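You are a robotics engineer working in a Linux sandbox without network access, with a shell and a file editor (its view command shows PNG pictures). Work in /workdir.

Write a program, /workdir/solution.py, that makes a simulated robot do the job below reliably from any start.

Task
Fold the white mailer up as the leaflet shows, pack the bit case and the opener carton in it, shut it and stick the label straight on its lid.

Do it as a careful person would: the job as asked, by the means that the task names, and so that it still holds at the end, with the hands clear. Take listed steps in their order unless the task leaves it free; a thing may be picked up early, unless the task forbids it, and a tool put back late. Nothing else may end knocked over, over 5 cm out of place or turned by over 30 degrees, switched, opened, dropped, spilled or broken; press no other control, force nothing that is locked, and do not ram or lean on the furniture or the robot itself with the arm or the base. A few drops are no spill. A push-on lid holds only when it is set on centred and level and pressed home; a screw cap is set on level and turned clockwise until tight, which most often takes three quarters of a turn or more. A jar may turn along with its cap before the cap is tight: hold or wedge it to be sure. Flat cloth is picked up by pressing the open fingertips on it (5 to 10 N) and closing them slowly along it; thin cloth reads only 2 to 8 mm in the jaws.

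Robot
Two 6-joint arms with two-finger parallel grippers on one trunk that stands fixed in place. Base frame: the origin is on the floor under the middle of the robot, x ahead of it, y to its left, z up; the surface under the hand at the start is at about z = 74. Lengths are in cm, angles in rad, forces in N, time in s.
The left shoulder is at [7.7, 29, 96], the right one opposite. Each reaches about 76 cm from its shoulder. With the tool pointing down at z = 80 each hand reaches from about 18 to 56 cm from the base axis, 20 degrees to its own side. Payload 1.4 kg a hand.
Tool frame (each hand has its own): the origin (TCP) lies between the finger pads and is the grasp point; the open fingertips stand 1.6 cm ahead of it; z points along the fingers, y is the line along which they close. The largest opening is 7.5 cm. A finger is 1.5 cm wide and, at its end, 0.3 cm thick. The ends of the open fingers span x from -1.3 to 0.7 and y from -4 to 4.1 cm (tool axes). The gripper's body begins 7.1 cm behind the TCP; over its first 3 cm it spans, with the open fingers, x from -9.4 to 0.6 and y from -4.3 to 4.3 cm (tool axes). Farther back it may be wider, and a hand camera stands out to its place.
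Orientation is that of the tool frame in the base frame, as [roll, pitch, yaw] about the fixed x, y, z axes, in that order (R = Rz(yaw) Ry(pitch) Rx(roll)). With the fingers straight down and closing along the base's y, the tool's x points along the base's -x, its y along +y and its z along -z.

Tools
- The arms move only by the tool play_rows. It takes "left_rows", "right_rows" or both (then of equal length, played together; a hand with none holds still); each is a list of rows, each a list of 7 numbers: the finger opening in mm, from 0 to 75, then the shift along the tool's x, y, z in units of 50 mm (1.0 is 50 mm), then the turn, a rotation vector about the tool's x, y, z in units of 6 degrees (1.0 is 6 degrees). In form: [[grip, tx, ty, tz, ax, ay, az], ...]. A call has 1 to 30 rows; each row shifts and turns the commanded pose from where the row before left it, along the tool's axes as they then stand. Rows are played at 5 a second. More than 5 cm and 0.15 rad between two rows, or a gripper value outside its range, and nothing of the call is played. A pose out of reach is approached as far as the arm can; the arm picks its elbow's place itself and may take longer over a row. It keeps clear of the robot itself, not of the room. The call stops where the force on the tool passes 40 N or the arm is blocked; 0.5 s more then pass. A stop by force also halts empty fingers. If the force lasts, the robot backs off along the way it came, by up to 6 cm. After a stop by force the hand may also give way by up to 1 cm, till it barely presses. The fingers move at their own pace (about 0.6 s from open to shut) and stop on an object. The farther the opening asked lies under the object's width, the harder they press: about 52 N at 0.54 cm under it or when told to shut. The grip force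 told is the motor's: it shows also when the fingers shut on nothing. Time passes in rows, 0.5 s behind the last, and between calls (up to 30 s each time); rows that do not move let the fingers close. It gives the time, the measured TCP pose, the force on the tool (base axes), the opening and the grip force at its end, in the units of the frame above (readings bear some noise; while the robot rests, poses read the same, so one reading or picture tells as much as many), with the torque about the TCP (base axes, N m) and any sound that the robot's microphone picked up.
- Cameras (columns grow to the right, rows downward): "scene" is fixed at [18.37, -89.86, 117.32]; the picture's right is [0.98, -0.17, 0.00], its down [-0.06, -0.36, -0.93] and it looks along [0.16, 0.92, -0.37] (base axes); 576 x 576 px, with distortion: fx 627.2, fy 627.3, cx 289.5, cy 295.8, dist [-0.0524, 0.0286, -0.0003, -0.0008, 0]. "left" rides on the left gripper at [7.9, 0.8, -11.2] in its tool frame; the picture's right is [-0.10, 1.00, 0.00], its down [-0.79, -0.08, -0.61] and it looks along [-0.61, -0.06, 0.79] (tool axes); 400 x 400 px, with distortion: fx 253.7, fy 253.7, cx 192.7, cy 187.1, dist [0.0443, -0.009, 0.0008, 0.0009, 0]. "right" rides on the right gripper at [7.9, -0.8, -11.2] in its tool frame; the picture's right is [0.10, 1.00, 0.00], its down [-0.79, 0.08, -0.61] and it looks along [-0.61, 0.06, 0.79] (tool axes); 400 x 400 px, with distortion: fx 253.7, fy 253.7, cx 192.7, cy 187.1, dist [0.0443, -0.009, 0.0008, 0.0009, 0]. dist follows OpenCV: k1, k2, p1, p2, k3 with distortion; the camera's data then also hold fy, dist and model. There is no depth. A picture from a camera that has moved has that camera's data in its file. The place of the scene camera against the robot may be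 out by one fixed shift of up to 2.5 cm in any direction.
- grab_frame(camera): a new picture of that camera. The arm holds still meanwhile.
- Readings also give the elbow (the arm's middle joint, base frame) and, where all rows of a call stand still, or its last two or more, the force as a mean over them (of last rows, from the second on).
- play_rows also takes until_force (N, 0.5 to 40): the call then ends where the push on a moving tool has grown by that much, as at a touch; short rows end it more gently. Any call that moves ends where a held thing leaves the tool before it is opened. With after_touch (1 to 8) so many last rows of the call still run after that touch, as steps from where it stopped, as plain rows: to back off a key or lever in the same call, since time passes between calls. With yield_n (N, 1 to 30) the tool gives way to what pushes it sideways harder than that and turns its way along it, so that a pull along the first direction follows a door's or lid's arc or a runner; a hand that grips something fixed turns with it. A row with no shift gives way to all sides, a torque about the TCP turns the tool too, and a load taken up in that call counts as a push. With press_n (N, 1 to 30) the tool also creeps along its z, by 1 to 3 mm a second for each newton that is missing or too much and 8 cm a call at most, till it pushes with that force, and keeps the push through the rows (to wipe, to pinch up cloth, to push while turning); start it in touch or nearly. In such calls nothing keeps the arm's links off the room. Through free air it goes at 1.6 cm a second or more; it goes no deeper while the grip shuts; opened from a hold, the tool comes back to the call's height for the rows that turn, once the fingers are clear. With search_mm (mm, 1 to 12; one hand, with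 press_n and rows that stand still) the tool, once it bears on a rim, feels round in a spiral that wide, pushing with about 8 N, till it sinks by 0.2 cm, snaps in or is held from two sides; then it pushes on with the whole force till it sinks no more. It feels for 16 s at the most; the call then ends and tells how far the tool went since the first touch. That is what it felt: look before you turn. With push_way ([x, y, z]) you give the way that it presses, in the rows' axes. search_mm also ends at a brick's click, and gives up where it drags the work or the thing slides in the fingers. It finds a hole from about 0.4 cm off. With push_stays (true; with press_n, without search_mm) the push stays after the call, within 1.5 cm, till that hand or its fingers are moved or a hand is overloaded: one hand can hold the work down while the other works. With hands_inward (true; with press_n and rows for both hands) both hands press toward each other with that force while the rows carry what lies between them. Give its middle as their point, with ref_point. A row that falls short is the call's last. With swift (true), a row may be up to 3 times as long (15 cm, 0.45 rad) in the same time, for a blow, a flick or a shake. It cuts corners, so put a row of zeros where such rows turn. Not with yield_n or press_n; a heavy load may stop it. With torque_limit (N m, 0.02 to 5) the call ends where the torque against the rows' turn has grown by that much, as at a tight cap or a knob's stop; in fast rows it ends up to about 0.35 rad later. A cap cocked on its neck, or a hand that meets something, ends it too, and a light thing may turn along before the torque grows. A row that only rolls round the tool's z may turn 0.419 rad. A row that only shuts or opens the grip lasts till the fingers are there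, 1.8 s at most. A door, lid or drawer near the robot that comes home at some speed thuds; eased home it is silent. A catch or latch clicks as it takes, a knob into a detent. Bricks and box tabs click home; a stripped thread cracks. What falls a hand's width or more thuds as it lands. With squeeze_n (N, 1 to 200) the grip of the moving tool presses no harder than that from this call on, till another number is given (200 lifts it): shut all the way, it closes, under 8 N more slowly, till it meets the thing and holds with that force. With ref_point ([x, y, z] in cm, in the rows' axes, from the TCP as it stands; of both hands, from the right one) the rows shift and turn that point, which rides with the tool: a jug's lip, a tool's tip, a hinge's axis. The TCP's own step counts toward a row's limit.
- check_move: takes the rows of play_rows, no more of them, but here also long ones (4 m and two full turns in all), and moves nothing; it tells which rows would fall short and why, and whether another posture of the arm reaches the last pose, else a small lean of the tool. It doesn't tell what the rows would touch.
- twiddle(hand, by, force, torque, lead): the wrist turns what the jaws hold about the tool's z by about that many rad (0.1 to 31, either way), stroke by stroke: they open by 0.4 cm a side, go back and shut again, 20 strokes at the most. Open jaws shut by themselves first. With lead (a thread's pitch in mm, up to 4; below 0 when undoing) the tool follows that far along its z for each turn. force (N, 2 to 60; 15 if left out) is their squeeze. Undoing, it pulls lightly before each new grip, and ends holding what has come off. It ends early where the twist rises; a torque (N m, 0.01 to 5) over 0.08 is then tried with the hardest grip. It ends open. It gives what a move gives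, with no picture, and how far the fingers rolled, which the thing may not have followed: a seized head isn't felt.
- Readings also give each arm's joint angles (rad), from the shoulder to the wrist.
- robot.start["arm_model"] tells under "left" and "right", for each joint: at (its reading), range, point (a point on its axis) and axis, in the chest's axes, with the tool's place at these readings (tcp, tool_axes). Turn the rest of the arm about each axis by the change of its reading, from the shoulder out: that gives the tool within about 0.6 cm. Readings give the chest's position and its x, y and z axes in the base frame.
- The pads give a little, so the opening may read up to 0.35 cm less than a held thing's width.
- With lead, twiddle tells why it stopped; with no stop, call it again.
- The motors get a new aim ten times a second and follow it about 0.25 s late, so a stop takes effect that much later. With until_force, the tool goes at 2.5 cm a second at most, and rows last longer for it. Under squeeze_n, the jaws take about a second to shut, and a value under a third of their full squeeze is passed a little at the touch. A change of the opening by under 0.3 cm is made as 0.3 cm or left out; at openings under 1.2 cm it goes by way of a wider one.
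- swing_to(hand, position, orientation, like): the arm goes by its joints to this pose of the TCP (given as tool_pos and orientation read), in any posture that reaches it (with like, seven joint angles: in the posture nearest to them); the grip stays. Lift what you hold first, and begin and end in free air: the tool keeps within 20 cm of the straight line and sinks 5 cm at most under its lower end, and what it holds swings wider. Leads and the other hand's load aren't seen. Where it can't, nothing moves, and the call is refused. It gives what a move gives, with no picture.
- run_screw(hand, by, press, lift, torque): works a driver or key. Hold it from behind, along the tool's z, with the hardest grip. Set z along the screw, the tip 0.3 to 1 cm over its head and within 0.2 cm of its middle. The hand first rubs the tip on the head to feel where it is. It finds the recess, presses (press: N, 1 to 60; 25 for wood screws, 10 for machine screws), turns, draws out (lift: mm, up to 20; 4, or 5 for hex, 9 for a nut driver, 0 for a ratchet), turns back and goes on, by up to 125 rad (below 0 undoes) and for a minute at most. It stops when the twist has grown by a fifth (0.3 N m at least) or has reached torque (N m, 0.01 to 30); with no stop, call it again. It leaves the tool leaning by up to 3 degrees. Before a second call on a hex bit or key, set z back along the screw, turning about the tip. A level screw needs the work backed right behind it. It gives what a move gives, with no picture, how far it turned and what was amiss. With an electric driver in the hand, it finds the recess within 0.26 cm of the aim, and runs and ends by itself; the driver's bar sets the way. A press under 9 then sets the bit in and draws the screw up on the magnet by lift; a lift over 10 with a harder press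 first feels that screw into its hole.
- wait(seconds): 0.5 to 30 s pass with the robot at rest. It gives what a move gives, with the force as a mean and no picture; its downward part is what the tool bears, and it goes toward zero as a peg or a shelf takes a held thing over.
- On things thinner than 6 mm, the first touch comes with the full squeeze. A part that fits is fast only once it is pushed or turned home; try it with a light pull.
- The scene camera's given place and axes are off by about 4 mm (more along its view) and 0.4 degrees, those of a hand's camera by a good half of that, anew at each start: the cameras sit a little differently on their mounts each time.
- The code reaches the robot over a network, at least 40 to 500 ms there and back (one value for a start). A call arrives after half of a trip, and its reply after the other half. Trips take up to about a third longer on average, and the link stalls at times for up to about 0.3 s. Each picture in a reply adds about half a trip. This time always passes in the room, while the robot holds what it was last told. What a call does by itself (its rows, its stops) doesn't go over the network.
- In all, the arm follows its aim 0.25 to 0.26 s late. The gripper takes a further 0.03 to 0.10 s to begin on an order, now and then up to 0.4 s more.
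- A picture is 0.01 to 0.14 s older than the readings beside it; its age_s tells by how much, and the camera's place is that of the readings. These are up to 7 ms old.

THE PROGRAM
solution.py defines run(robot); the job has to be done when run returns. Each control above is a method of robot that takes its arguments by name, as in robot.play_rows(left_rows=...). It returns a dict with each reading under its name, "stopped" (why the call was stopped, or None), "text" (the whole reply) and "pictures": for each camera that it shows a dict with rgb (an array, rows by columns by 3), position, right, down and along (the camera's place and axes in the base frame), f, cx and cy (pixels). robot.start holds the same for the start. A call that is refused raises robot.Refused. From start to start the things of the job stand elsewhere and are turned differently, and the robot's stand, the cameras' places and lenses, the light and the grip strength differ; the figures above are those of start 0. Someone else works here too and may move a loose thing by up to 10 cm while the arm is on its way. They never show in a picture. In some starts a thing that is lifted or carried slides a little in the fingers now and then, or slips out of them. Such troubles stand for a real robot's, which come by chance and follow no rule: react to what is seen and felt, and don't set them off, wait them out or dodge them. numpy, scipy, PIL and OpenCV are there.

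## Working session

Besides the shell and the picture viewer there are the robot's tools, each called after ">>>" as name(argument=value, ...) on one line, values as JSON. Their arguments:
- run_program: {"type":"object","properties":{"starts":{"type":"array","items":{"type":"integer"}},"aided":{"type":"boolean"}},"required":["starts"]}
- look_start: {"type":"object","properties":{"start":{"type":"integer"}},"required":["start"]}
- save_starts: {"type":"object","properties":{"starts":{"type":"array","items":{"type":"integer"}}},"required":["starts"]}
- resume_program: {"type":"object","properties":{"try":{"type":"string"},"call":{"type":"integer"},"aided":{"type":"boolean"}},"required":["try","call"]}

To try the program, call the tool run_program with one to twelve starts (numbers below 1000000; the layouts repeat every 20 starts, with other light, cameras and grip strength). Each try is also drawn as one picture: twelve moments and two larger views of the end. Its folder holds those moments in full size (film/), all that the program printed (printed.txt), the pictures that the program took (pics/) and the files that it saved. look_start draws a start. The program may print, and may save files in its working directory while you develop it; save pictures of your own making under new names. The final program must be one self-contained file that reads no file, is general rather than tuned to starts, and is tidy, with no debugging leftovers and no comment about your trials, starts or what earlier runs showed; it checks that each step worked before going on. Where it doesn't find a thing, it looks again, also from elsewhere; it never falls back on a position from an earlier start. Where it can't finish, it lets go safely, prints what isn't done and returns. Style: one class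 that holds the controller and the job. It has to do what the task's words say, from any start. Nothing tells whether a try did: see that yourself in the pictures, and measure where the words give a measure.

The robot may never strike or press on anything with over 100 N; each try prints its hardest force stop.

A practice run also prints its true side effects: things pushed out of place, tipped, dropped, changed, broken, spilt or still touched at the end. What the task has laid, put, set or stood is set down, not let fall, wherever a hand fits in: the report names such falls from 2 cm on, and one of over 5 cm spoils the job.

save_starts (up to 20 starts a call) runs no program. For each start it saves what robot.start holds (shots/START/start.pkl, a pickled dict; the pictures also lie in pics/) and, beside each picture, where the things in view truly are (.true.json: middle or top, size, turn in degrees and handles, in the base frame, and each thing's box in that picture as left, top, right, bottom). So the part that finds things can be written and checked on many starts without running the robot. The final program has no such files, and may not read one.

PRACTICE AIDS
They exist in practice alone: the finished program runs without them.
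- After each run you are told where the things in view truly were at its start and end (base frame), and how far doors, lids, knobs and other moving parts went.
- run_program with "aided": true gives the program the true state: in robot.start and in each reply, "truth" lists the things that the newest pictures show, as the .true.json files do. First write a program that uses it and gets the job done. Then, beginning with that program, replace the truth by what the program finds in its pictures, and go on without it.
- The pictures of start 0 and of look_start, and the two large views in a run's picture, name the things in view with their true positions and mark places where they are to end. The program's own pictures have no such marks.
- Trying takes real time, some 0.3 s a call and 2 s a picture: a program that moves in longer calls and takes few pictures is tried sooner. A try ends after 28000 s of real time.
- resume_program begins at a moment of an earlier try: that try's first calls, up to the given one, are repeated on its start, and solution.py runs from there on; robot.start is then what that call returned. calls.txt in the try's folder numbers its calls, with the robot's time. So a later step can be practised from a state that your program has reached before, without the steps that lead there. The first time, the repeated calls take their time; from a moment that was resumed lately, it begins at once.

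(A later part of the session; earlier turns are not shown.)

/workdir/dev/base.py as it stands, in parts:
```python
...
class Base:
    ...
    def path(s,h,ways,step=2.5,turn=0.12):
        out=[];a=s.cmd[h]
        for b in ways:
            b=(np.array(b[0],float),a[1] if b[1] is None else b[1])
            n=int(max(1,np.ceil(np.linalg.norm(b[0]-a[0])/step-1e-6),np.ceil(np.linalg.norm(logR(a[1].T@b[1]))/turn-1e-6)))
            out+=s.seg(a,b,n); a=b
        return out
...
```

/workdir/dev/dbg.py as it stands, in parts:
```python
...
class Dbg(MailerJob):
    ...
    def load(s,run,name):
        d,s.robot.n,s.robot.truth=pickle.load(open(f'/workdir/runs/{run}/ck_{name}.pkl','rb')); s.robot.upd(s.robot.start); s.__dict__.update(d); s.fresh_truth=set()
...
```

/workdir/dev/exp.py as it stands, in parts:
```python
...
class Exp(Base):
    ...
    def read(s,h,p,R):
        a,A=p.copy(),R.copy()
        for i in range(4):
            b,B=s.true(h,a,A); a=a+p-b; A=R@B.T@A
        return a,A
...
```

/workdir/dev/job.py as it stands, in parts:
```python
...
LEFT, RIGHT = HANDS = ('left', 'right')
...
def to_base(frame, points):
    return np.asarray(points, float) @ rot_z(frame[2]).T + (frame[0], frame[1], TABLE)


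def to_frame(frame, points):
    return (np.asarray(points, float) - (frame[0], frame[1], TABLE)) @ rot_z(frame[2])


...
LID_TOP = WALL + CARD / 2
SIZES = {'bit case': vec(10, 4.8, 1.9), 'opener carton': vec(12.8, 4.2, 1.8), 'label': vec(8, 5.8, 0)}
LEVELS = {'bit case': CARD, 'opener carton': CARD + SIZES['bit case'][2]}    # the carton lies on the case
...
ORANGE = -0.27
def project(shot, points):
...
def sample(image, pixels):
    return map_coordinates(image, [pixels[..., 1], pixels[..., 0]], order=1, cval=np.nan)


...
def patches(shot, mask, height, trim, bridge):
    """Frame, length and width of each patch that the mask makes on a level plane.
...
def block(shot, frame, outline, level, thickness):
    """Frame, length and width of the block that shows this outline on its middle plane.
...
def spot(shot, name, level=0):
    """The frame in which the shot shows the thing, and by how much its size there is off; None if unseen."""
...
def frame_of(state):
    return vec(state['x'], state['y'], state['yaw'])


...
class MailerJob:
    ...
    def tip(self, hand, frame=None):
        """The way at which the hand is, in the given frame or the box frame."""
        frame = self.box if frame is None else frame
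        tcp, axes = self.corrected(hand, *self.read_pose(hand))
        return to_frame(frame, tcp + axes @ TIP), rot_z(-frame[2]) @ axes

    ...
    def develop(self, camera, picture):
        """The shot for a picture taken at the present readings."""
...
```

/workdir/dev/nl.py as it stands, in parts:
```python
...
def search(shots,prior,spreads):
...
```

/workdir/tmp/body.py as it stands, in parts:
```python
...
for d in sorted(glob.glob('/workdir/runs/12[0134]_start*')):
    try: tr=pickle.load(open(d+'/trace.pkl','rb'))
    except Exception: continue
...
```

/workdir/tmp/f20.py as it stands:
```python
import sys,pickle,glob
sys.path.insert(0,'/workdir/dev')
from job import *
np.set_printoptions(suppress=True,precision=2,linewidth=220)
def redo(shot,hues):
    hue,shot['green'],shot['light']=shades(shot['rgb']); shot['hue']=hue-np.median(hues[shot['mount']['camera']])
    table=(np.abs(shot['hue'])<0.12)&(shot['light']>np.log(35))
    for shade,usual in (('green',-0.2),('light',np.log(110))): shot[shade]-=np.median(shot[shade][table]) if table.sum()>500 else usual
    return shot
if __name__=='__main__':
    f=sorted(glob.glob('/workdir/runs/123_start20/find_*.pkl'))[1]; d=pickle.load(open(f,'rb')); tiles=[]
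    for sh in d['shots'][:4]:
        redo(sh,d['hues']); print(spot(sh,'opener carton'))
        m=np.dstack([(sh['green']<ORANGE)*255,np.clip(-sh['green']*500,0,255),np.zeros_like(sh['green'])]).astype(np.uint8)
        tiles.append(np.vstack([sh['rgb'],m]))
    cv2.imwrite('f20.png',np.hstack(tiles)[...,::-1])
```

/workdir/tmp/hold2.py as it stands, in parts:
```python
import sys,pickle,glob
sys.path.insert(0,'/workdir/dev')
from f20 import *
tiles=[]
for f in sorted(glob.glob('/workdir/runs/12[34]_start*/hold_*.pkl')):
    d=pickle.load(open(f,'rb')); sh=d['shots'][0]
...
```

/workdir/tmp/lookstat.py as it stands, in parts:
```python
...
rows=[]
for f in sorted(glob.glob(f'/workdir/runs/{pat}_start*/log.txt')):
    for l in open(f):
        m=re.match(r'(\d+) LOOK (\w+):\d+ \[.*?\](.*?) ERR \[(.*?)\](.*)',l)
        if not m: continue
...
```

```bash
cd /workdir/tmp && cat > cart.py <<'E'
import sys; sys.path.insert(0,'/workdir/dev')
import pickle,glob,re,numpy as np
from job import *
np.set_printoptions(suppress=True,precision=1,linewidth=220)
pat=sys.argv[1] if len(sys.argv)>1 else '12[34]'
for d in sorted(glob.glob(f'/workdir/runs/{pat}_start*')):
    log=open(d+'/log.txt').read()
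    if '== wings' not in log: continue
    L=log[log.index('== carton'):log.index('== peel') if '== peel' in log else None].split('\n')
    out=[]; cur=None
    for l in L:
        m=re.search(r' o\[(.*?)\]',l)
        if m: cur=np.array(m[1].split(),float)
        f=re.match(r'found opener carton \[(.*?)\] error (.*?\])',l)
        if f: out.append('found err'+f[2]+' yaw'+f[1].split()[2])
        t=re.search(r' L\[(.*?)\]',l)
        if m and re.search(r' (pack|set_down):',l) and t: out.append('%s %.1f(tip %s)'%(l.split()[2][:3],cur[1],t[1].split()[1]))
        if 'LOOK' in l and cur is not None:
            o=re.search(r'off(-?\d\.\d)',l); e=re.search(r'ERR \[(.*?)\]',l)[1].split()
            out.append('|%s %.1f seen %s e%s'%(l.split()[2][:5],cur[1],o[1] if o else '-',e[1]))
    print(d[-7:],' '.join(out)[:330])
E
python3 cart.py
```

```text
start21 found err[-0.09, -0.13] yaw0. pac -0.2(tip -0.3) set 0.1(tip 0.1) set 0.1(tip 0.) |stand 0.1 seen -0.2 e0.1 |fold_ 0.2 seen - e-0. |swing 2.6 seen 1.8 e0.2 |revie 2.0 seen 1.8 e0.3 |swing 1.9 seen 1.5 e0.2 |stand 1.9 seen 1.5 e0.3 |stand 1.3 seen 1.0 e0.1 set 0.4(tip -1.1) set 0.3(tip -1.1) |centr 0.3 seen -0.1 e0.1 |swing 0.2 s
start22 found err[-0.33, 0.11] yaw0. pac -0.1(tip -0.2) set 0.0(tip -0.2) set 0.0(tip -0.1) |stand 0.0 seen -0.3 e0. |fold_ -0.0 seen - e0.1 |swing -0.6 seen 0.3 e0.1 |shut: 0.2 seen - e0.1
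start23 found err[-0.16, 0.05] yaw30.5 pac 0.2(tip -0.1) set 0.2(tip -0.1) set 0.2(tip -0.) |stand 0.2 seen -0.1 e0. |fold_ 0.3 seen - e-0.1 |swing 0.4 seen 0.2 e0.3 |shut: 0.5 seen - e0.1
start24 found err[-0.42, -0.07] yaw-77.6 pac 0.7(tip 0.1) set 1.3(tip 0.6) set 1.2(tip 0.6) |stand 1.2 seen 0.9 e0.3 set 0.8(tip -0.4) set 0.7(tip -0.5) |centr 0.7 seen 0.4 e0.4 |fold_ 0.7 seen - e0.2 |swing 0.8 seen 0.5 e0.5 |shut: 0.8 seen - e0.6
start25 found err[-0.12, -0.07] yaw0. pac -0.0(tip -0.1) set 0.3(tip 0.2) set 0.3(tip 0.3) |stand 0.3 seen -0.1 e-0.1 |fold_ 0.3 seen - e-0.1 |swing 0.2 seen -0.1 e0.1 |shut: 0.2 seen - e0.2
start28 found err[-0.26, 0.06] yaw0. pac 0.1(tip -0.3) set 0.3(tip -0.1) set 0.3(tip -0.1) |stand 0.3 seen -0.3 e0. |fold_ 0.4 seen - e-0. |swing 0.3 seen -0.0 e0.1 |shut: 0.3 seen - e-0.1
start29 found err[-0.05, -0.19] yaw0.7 pac -0.1(tip -0.1) set 0.1(tip 0.2) set 0.2(tip 0.2) |stand 0.2 seen -0.2 e-0.1 |fold_ 0.5 seen - e-0. |swing 0.5 seen 0.7 e-0.1 |shut: 0.5 seen - e0.
start30 found err[-0.0, -0.06] yaw0.9 pac -0.1(tip -0.1) set 0.1(tip 0.) set 0.1(tip 0.1) |stand 0.1 seen -0.4 e-0.3 |fold_ -0.0 seen - e0. |swing -0.1 seen -0.2 e-0.1 |shut: -0.1 seen - e-0.2
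start32 found err[-0.11, -0.26] yaw42.9 pac -0.1(tip -0.3) set 0.6(tip 0.3) set 0.6(tip 0.2) |stand 0.6 seen 0.4 e-0.1 |fold_ 0.7 seen - e0.1 |swing 0.7 seen 0.9 e-0.1 |shut: 0.7 seen - e0.
start33 found err[0.03, -0.07] yaw0.8 pac 0.6(tip 0.2) set 0.7(tip 0.2) set 0.6(tip 0.3) |stand 0.6 seen 0.1 e0. |fold_ 0.9 seen - e-0.1 |swing 1.5 seen 1.0 e0.3 |revie 1.0 seen 0.9 e0.3 |swing 0.9 seen 0.2 e0. |stand 0.9 seen 0.8 e0. |stand 0.5 seen 0.1 e0. |swing 0.5 seen 0.5 e0.1 |shut: 0.3 seen - e-0.
start34 found err[-0.07, -0.25] yaw0. pac 0.6(tip -0.) set 0.7(tip -0.) set 0.7(tip 0.1) |stand 0.7 seen 0.5 e0.3 |fold_ 1.0 seen - e0. |swing 1.1 seen 1.0 e0.3 |revie 1.1 seen 1.1 e0.4 |swing 1.0 seen 0.7 e0.3 |stand 1.0 seen 0.7 e0.1 |swing 1.0 seen 0.6 e0.4 |shut: 2.1 seen - e0.3 |revie 2.1 seen - e0.3 |shut: 2.1 seen - e0.3 |revie 2
start35 found err[-0.23, -0.21] yaw-1.4 pac -0.1(tip -0.2) set 0.0(tip -0.2) set 0.1(tip -0.) |stand 0.1 seen -0.2 e-0.1 |fold_ 0.0 seen - e-0.1 |swing 0.0 seen -0.0 e0.3 |shut: 0.0 seen - e0.1
start37 found err[-0.23, -0.18] yaw0. pac -0.4(tip -0.2) set -0.4(tip -0.2) set -0.3(tip -0.1) |stand -0.3 seen -0.7 e-0.1 |fold_ -0.4 seen -0.4 e-0.2 |swing -0.4 seen -0.3 e0. |shut: -0.4 seen - e0.1
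start39 found err[-0.34, 0.05] yaw0. pac 0.0(tip -0.1) set 0.3(tip 0.2) set 0.3(tip 0.2) |stand 0.3 seen -0.3 e0. |fold_ 0.5 seen - e-0.1 |swing 0.6 seen 0.2 e0.2 |shut: 0.5 seen - e0.4
start40 found err[-0.17, -0.14] yaw0.6 pac -0.2(tip 0.) set 0.6(tip 0.9) set 0.9(tip 1.1) |stand 0.9 seen 0.3 e-0. |fold_ 1.0 seen - e0. |swing 1.9 seen 0.8 e-0. |shut: 1.3 seen - e0.3
start46 found err[-0.26, -0.17] yaw-23.3 pac 0.5(tip 0.2) set 1.2(tip 0.8) set 1.3(tip 1.) |stand 1.3 seen 1.0 e-0. set 0.5(tip -0.7) set 0.5(tip -0.8) |centr 0.5 seen 0.3 e-0. |fold_ 0.7 seen - e0.1 |swing 0.7 seen 0.6 e0.2 |shut: 0.7 seen - e0.4
start47 found err[-0.54, -0.25] yaw-0.8 pac -0.0(tip 0.) set 0.3(tip 0.2) set 0.2(tip 0.2) |stand 0.2 seen -0.2 e0.1 |fold_ 0.2 seen - e-0. |swing 0.2 seen -0.0 e0.3 |shut: 0.2 seen - e0.2
start51 found err[-0.1, 0.07] yaw5.7 pac 0.2(tip -0.1) set 0.3(tip 0.) set 0.3(tip 0.1) |stand 0.3 seen -0.0 e0.1 |fold_ 0.7 seen - e0.1 |swing 0.7 seen 0.6 e0.2 |shut: 0.8 seen - e0.5
```

```bash
cd /workdir/tmp && cat > sd.py <<'E'
import sys,re,glob,os,cv2,numpy as np
rows=[]
for run in sys.argv[1:]:
    d=f'/workdir/runs/{run}'; log=open(d+'/log.txt').read(); L=log[log.index('== carton'):log.index('== wings')].split('\n')
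    ns=[int(l.split()[0]) for l in L if 'set_down' in l][:2]
    calls=open(d+'/calls.txt').read().split('\n')
    tiles=[]
    for n in (ns[0]-1,ns[1]-1,ns[1]+3):
        l=[c for c in calls if re.match(rf'\s*{n}\b',c)]; print(run,n,l[0][:150])
print(calls[:5]); print(sorted(os.listdir(d+'/pics'))[-8:])
E
python3 sd.py 124_start40
```

```text
124_start40 376 376 574.1 s grab_frame
124_start40 378 378 576.4 s grab_frame
124_start40 382 382 580.0 s grab_frame
['1 0.1 s grab_frame', '2 0.3 s grab_frame', '3 0.5 s grab_frame', '4 2.2 s play_rows', '5 2.4 s grab_frame']
['508_left.json', '508_left.png', '509_right.json', '509_right.png', '510_scene.json', '510_scene.png', '512_left.json', '512_left.png']
```

```bash
cd /workdir/tmp && cat > sd.py <<'E'
import sys,re,glob,os,json,pickle
sys.path.insert(0,'/workdir/dev')
from job import *
np.set_printoptions(suppress=True,precision=2,linewidth=220)
def pictures(d):
    """call number -> picture file"""
    calls=[l.split() for l in open(d+'/calls.txt') if l.strip()]
    grabs=[int(c[0]) for c in calls if c[-1]=='grab_frame']
    files=sorted((f for f in glob.glob(d+'/pics/*.png') if not os.path.basename(f).startswith('000')),key=lambda f:int(os.path.basename(f).split('_')[0]))
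    assert len(files)==len(grabs),(len(files),len(grabs))
    return dict(zip(grabs,files))
def rebuild(d,n,stage):
    """the shot of call n, developed as the program did"""
    ck=pickle.load(open(f'{d}/ck_{stage}.pkl','rb'))[0]; tr=pickle.load(open(d+'/trace.pkl','rb')); t=[t for t in tr if t['n']<n][-1]
    f=pictures(d)[n]; pic=json.load(open(f[:-4]+'.json')); pic['rgb']=cv2.imread(f)[...,::-1].copy()
    j=MailerJob.__new__(MailerJob); j.__dict__.update(ck); j.reading=t['reading']; j.box=t['box']
    return j,j.develop(f.split('_')[-1][:-4],pic),t
if __name__=='__main__':
    rows=[]
    for run in sys.argv[1:]:
        d=f'/workdir/runs/{run}'; log=open(d+'/log.txt').read(); L=log[log.index('== carton'):log.index('== wings')].split('\n')
        ns=[int(l.split()[0]) for l in L if 'set_down' in l][:2]; tiles=[]
        for n in (ns[0]-1,ns[1]-1,ns[1]+3):
            j,sh,t=rebuild(d,n,'carton'); z=j.tip(LEFT)[0][2]; level=z-0.75 if n<ns[1] else LEVELS['opener carton']
            s=spot(sh,'opener carton',level); v=t['things'].get('opener carton')
            print(run,n,'z %.1f'%z,s and (to_frame(j.box,(*s[0][:2],74))[:2],round(s[1],2)),'true',v and to_frame(j.box,to_base(j.anchor[1],to_frame(j.anchor[0],v['centre']))))
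            tiles.append(sh['rgb'][:330])
        rows.append(np.vstack(tiles))
    cv2.imwrite('sd.png',np.hstack(rows)[...,::-1])
E
python3 sd.py 124_start40 124_start46 124_start34 124_start30
```

```text
124_start40 376 z 9.5 (array([-0.08, -0.98]), np.float64(0.85)) true [-0.13 -0.11 10.2 ]
124_start40 378 z 3.6 (array([-0.01, -0.27]), np.float64(0.95)) true [-0.04  0.69  4.2 ]
124_start40 382 z 9.7 (array([0.29, 0.37]), np.float64(0.45)) true [0.09 0.98 3.1 ]
124_start46 388 z 9.7 (array([-0.03, -0.62]), np.float64(0.65)) true [-0.    0.46 10.2 ]
124_start46 390 z 3.7 (array([ 0.4 , -1.74]), np.float64(2.78)) true [0.49 1.21 4.2 ]
124_start46 394 z 9.7 (array([ 0.45, -0.19]), np.float64(1.9)) true [0.29 1.23 3.1 ]
124_start34 428 z 9.7 (array([ 0.38, -0.22]), np.float64(0.45)) true [ 0.39  0.3  10.  ]
124_start34 430 z 3.7 (array([ 0.21, -0.26]), np.float64(0.5)) true [0.3  0.41 4.1 ]
124_start34 434 z 9.8 (array([ 0.11, -0.3 ]), np.float64(0.5)) true [0.1  0.43 3.1 ]
124_start30 373 z 9.7 (array([ 0.31, -0.41]), np.float64(0.58)) true [ 0.41  0.29 10.2 ]
124_start30 375 z 3.7 (array([ 0.26, -0.33]), np.float64(0.74)) true [0.33 0.4  4.2 ]
124_start30 379 z 9.9 (array([ 0.42, -0.28]), np.float64(0.38)) true [0.33 0.4  3.1 ]
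```

View /workdir/tmp/sd.png

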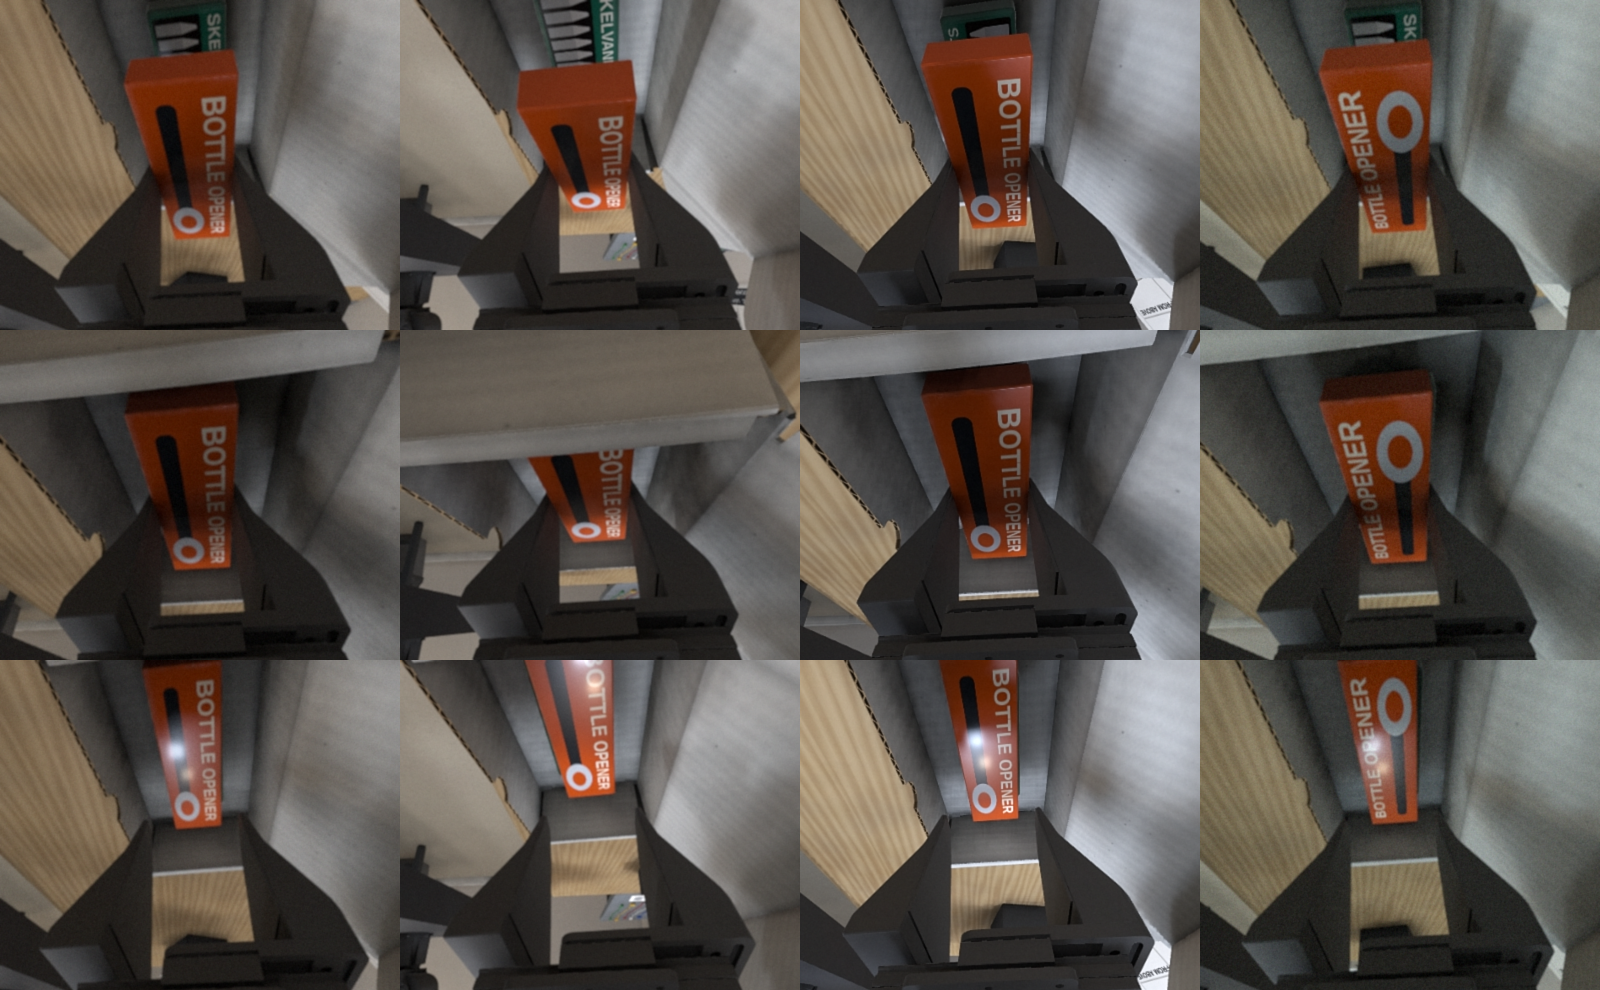

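```bash
cd /workdir/tmp && cat > sd2.py <<'E'
from sd import *
import job
def raw(sh,name,level):
    size=SIZES[name]; mask=(sh['green']>0.3 if name=='bit case' else sh['green']<ORANGE)&(sh['light']>-1.8)
    return min((block(sh,*p,level,size[2]) for p in patches(sh,mask,level+size[2]/2,3,45)),key=lambda c:np.abs(c[1]-size[:2]).max())
for name,stage,nxt in (('opener carton','carton','wings'),('bit case','case','carton')):
  R=[]
  for d in sorted(glob.glob('/workdir/runs/12[34]_start*')):
    log=open(d+'/log.txt').read()
    if '== wings' not in log: continue
    L=log[log.index('== '+stage):log.index('== '+nxt)].split('\n')
    ns=[int(l.split()[0]) for l in L if 'set_down' in l][:2]; row=[]
    tr=pickle.load(open(d+'/trace.pkl','rb'))
    for n in (ns[0]-1,ns[1]-1):
        j,sh,t=rebuild(d,n,stage); tip=j.tip(LEFT)[0]
        pin=[t for t in tr if t['n']<n and t['where'].startswith('lift')][-2]; over=pin['tips']['left'][0][2]
        level=tip[2]-over; f,seen=raw(sh,name,level); v=t['things'].get(name)
        if v is None: v=[t for t in tr if t['n']>n][0]['things'][name]
        true=to_frame(j.box,to_base(j.anchor[1],to_frame(j.anchor[0],v['centre']))); p=to_frame(j.box,(*f[:2],74)); eye=to_frame(j.box,sh['eye'])
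        k=SIZES[name][0]/seen[0]; sc=eye[1]+(p[1]-eye[1])*k; near=p[1]+(seen[0]-SIZES[name][0])/2
        row+=[true[1]-tip[1],p[1]-true[1],sc-true[1],near-true[1],seen[0]-SIZES[name][0],seen[1]-SIZES[name][1],true[2]-level-SIZES[name][2]/2]
    R.append(row); print(d[-2:],np.array(row[:7]),np.array(row[7:]),round(eye[1],1))
  R=np.array(R); print('open, plain, scaled, near, dlen, dwid, dz'); print('median',np.median(R,0)); print('sd    ',R.std(0))
E
python3 sd2.py
```

```text
21 [ 0.16 -0.21 -0.21 -0.21 -0.    0.1   0.02] [ 0.06 -0.24 -0.22 -0.22  0.02  0.1   0.02] 11.2
22 [ 0.25 -0.07  0.02 -0.01  0.11  0.42 -0.  ] [ 0.37 -0.38 -0.23 -0.29  0.19  1.13 -0.01] 10.4
23 [ 0.3  -0.29 -0.11 -0.19  0.22  0.15  0.07] [ 0.38 -0.45 -0.09 -0.23  0.43  0.2   0.1 ] 10.7
24 [ 0.24 -0.68  0.27 -0.19  0.97  0.26  0.07] [  0.32  -3.11 -11.61  -5.35  -4.47   0.45   0.08] 13.6
25 [ 0.13 -0.32 -0.11 -0.2   0.24  0.24  0.16] [ 0.18 -0.46 -0.06 -0.23  0.48  0.38  0.11] 11.2
28 [ 0.45 -0.33 -0.15 -0.22  0.22  0.28  0.02] [ 0.5  -0.49 -0.17 -0.3   0.39  0.52  0.03] 10.8
29 [ 0.11 -0.44 -0.18 -0.29  0.32  0.21  0.15] [-0.04 -0.34  0.03 -0.12  0.43  0.32  0.1 ] 11.0
30 [ 0.37 -0.48 -0.25 -0.35  0.27  0.27  0.21] [ 0.36 -0.54 -0.12 -0.29  0.49  0.36  0.2 ] 11.1
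32 [ 0.19 -0.59  0.02 -0.22  0.75  0.36  0.42] [ 0.27 -0.58  0.01 -0.22  0.72  0.32  0.33] 11.0
33 [ 0.31 -0.4  -0.23 -0.3   0.2   0.24  0.1 ] [ 0.42 -0.6  -0.5  -0.54  0.11  0.19  0.12] 11.1
34 [ 0.34 -0.39 -0.11 -0.23  0.33  0.13  0.01] [ 0.45 -0.55 -0.27 -0.39  0.33  0.17  0.1 ] 11.0
35 [ 0.25 -0.3  -0.31 -0.3  -0.01  0.36  0.05] [ 0.35 -0.54 -0.33 -0.42  0.25  0.4  -0.01] 10.5
37 [-0.09  0.35 -0.26  0.   -0.69  0.03 -0.46] [-0.13  0.3  -0.02  0.12 -0.36  0.21 -0.43] 10.8
39 [ 0.14 -0.22 -0.13 -0.17  0.11  0.58  0.06] [ 0.13 -0.17 -0.03 -0.09  0.16  0.73 -0.02] 11.4
40 [-0.14 -0.62 -0.14 -0.35  0.55  0.32  0.32] [-0.22 -0.7  -0.14 -0.38  0.64  0.52  0.31] 11.7
46 [ 0.27 -0.93 -0.36 -0.65  0.56  0.38  0.31] [ 0.41 -2.79 -7.29 -4.23 -2.87  0.44  0.29] 14.0
47 [-0.06 -0.11 -0.08 -0.09  0.04  0.33  0.02] [ 0.06 -0.17 -0.13 -0.14  0.05  0.57 -0.1 ] 11.0
51 [ 0.17 -0.26 -0.15 -0.2   0.13  0.3   0.06] [ 0.13 -0.3  -0.06 -0.16  0.28  0.46  0.04] 11.1
open, plain, scaled, near, dlen, dwid, dz
median [ 0.22 -0.32 -0.15 -0.21  0.22  0.28  0.06  0.29 -0.48 -0.13 -0.26  0.27  0.39  0.09]
sd     [0.15 0.27 0.14 0.14 0.34 0.12 0.18 0.2  0.84 3.01 1.45 1.3  0.23 0.17]
21 [-0.25 -0.15 -0.52 -0.3  -0.31 -0.    0.13] [-0.25 -0.18 -0.3  -0.23 -0.1  -0.05  0.12] 11.6
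22 [ 0.09  0.44 -0.55 -0.   -0.88 -0.24 -0.45] [-0.04  0.49 -0.22  0.17 -0.65 -0.21 -0.52] 10.3
23 [ 0.26 -0.22 -0.41 -0.31 -0.17  0.01  0.1 ] [ 0.33 -0.46 -0.43 -0.45  0.03 -0.02  0.18] 10.8Traceback (most recent call last):
  File "/workdir/tmp/sd2.py", line 17, in <module>
    level=tip[2]-over; f,seen=raw(sh,name,level); v=t['things'].get(name)
                              ~~~^^^^^^^^^^^^^^^
  File "/workdir/tmp/sd2.py", line 5, in raw
    return min((block(sh,*p,level,size[2]) for p in patches(sh,mask,level+size[2]/2,3,45)),key=lambda c:np.abs(c[1]-size[:2]).max())
ValueError: min() iterable argument is empty
```

```bash
cd /workdir/tmp && cat > co.py <<'E'
from f20 import *
def ends(shots,box):
    size, ys = SIZES['opener carton'], np.arange(-8.5, 8.5, 0.1)
    top = np.broadcast_arrays(np.arange(-4, 4, 0.1)[:, None], ys, LEVELS['opener carton'] + size[2])
    points = to_base(box, np.stack(top, -1)); out=[]
    for shot in shots:
        s=ys[(sample(shot['green'], project(shot, points)) < ORANGE).sum(0) > 8]; out.append((s[0],s[-1]) if len(s) else (np.nan,np.nan))
    return np.array(out)
np.set_printoptions(precision=1)
for d in sorted(glob.glob('/workdir/runs/12[34]_start*')):
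    k=0
    for f in sorted(glob.glob(d+'/look_*.pkl')):
        if int(f[-7:-4])<330: continue
        D=pickle.load(open(f,'rb'))
        if D['stage']!='wings' or D['where'].startswith(('review','fold_w')) or k>1: continue
        k+=1; shots=[redo(s,D['hues']) for s in D['shots'][-3:]]; box=frame_of(D['result']); v=D['things']['opener carton']
        p=to_base(D['anchor'][1],to_frame(D['anchor'][0],v['centre'])); ty=to_frame(box,p)[1]; tb=to_frame(frame_of(D['truth']),p)[1]
        e=ends(shots,box)-ty+(6.4,-6.4)
        print(d[-2:],D['where'][:5],'true %.1f inbox %.1f'%(ty,tb),'L',e[0],'R',e[1],'S',e[2],'eye',[round(to_frame(box,s['eye'])[1]) for s in shots],'Lo %.0f Ro %.0f'%(D['result']['left outer'],D['result']['right outer']))
E
python3 co.py
```

```text
21 stand true 0.0 inbox 0.1 L [-0.4 -2.2] R [ 2.1 -0. ] S [2.5 0.1] eye [33, -33, -80] Lo 87 Ro 86
21 swing true 1.7 inbox 2.0 L [-0. -4.] R [0.7 0.1] S [0.7 0.2] eye [32, -34, -78] Lo 87 Ro 86
22 stand true 0.0 inbox 0.0 L [-0.4 -2.1] R [ 1.9 -0.1] S [ 3.1 -0.3] eye [33, -33, -89] Lo 85 Ro 86
22 swing true 0.1 inbox 0.2 L [ 0.4 -2.1] R [1.9 0. ] S [ 3.1 -0.1] eye [34, -32, -91] Lo 85 Ro 86
23 stand true 0.2 inbox 0.2 L [-0.5 -2.5] R [ 1.8 -0.1] S [ 2.8 -0.2] eye [33, -33, -78] Lo 89 Ro 85
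23 swing true 0.2 inbox 0.5 L [-0.1 -2.7] R [1.9 0.2] S [2.7 0.1] eye [33, -33, -76] Lo 89 Ro 85
24 stand true 0.9 inbox 1.2 L [-0.1 -3.3] R [0.8 0.1] S [2.2 0. ] eye [33, -33, -77] Lo 85 Ro 86
24 centr true 0.4 inbox 0.7 L [-0.1 -2.7] R [1.5 0.1] S [2.6 0. ] eye [33, -33, -77] Lo 85 Ro 86
25 stand true 0.3 inbox 0.3 L [-0.6 -2.5] R [ 1.6 -0.2] S [ 3.7 -0.2] eye [33, -33, -87] Lo 88 Ro 86
25 swing true 0.1 inbox 0.2 L [-0.4 -2.2] R [2.1 0. ] S [3.7 0. ] eye [32, -34, -86] Lo 88 Ro 86
28 stand true 0.3 inbox 0.3 L [-0.8 -2.7] R [ 1.6 -0.3] S [ 3.2 -0.5] eye [33, -33, -95] Lo 90 Ro 85
28 swing true 0.2 inbox 0.3 L [-0.4 -2.5] R [2.1 0. ] S [ 3.3 -0.3] eye [32, -34, -93] Lo 90 Ro 85
29 stand true 0.3 inbox 0.2 L [-0.6 -2.4] R [ 1.8 -0.4] S [ 3.9 -0.5] eye [33, -33, -90] Lo 87 Ro 86
29 swing true 0.6 inbox 0.5 L [ 0.4 -2.3] R [ 1.9 -0.2] S [ 4.1 -0.6] eye [32, -34, -86] Lo 87 Ro 86
30 stand true 0.3 inbox 0.1 L [-0.7 -2.6] R [ 1.7 -0.7] S [ 5.5 -1.1] eye [33, -33, -90] Lo 89 Ro 86
30 swing true 0.0 inbox -0.1 L [-0.1 -2.2] R [ 2.4 -0.2] S [ 5.9 -0.5] eye [32, -34, -86] Lo 89 Ro 86
32 stand true 0.7 inbox 0.6 L [-0.3 -2.6] R [ 1.  -0.6] S [ 4.1 -0.3] eye [33, -33, -8] Lo 88 Ro 88
32 swing true 0.8 inbox 0.7 L [ 0.1 -2.6] R [ 1.3 -0.1] S [-0.   0.2] eye [32, -34, -7] Lo 88 Ro 88
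33 stand true 0.6 inbox 0.6 L [-0.6 -2.9] R [ 1.4 -0.3] S [ 4.2 -1. ] eye [33, -33, -98] Lo 88 Ro 84
33 swing true 0.7 inbox 1.0 L [ 0.2 -2.8] R [1.8 0.5] S [ 4.8 -0.6] eye [32, -34, -95] Lo 88 Ro 84
34 stand true 0.4 inbox 0.7 L [ 0.  -2.7] R [1.3 0.3] S [ 3.5 -0.1] eye [33, -32, -79] Lo 83 Ro 85
34 swing true 0.7 inbox 1.1 L [ 0.1 -3.1] R [1.4 0.6] S [ 4.1 -0. ] eye [32, -33, -80] Lo 83 Ro 85
35 stand true 0.2 inbox 0.1 L [-0.3 -2.1] R [ 1.9 -0.4] S [ 3.  -0.5] eye [33, -34, -81] Lo 86 Ro 91
35 swing true -0.1 inbox 0.2 L [ 0.1 -2.4] R [2.1 0.1] S [ 3.1 -0.1] eye [34, -32, -82] Lo 86 Ro 91
37 stand true -0.2 inbox -0.3 L [-0.6 -1.9] R [ 2.1 -0.6] S [-0.1 -0.4] eye [33, -33, -6] Lo 89 Ro 88
37 swing true -0.3 inbox -0.3 L [ 0. -2.] R [ 2.4 -0.3] S [0.2 0. ] eye [33, -33, -6] Lo 89 Ro 88
39 stand true 0.2 inbox 0.3 L [-0.6 -2.6] R [ 1.6 -0.3] S [ 4.  -0.3] eye [33, -33, -91] Lo 89 Ro 85
39 swing true 0.1 inbox 0.4 L [-0.  -2.5] R [ 1.9 -4.2] S [4.2 0.2] eye [34, -32, -90] Lo 89 Ro 85
40 stand true 0.9 inbox 0.9 L [-0.9 -3.4] R [ 1.  -0.3] S [ 3.1 -0.4] eye [33, -33, -87] Lo 84 Ro 85
40 swing true 1.0 inbox 0.9 L [ 0.  -3.1] R [ 1.3 -0.3] S [ 4.1 -0.5] eye [32, -34, -85] Lo 84 Ro 85
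46 stand true 1.3 inbox 1.3 L [-0.4 -3.5] R [ 0.5 -0.1] S [ 4.  -0.2] eye [33, -33, -88] Lo 84 Ro 86
46 centr true 0.6 inbox 0.5 L [-0.4 -2.8] R [ 1.4 -0.1] S [ 4.4 -0.3] eye [33, -33, -88] Lo 84 Ro 86
47 stand true 0.1 inbox 0.2 L [-0.3 -2.1] R [ 1.8 -0.2] S [ 8.8 -1.4] eye [33, -33, -98] Lo 89 Ro 84
47 swing true -0.1 inbox 0.2 L [ 0.3 -2. ] R [ 2.2 -0.1] S [ 8.6 -1.5] eye [33, -34, -98] Lo 89 Ro 84
51 stand true 0.2 inbox 0.3 L [-0.3 -2.5] R [ 1.6 -0.1] S [ 3.7 -0.2] eye [33, -33, -87] Lo 86 Ro 86
51 swing true 0.6 inbox 0.8 L [ 0.  -2.6] R [1.6 0. ] S [ 3.4 -0.2] eye [32, -34, -88] Lo 86 Ro 86
```

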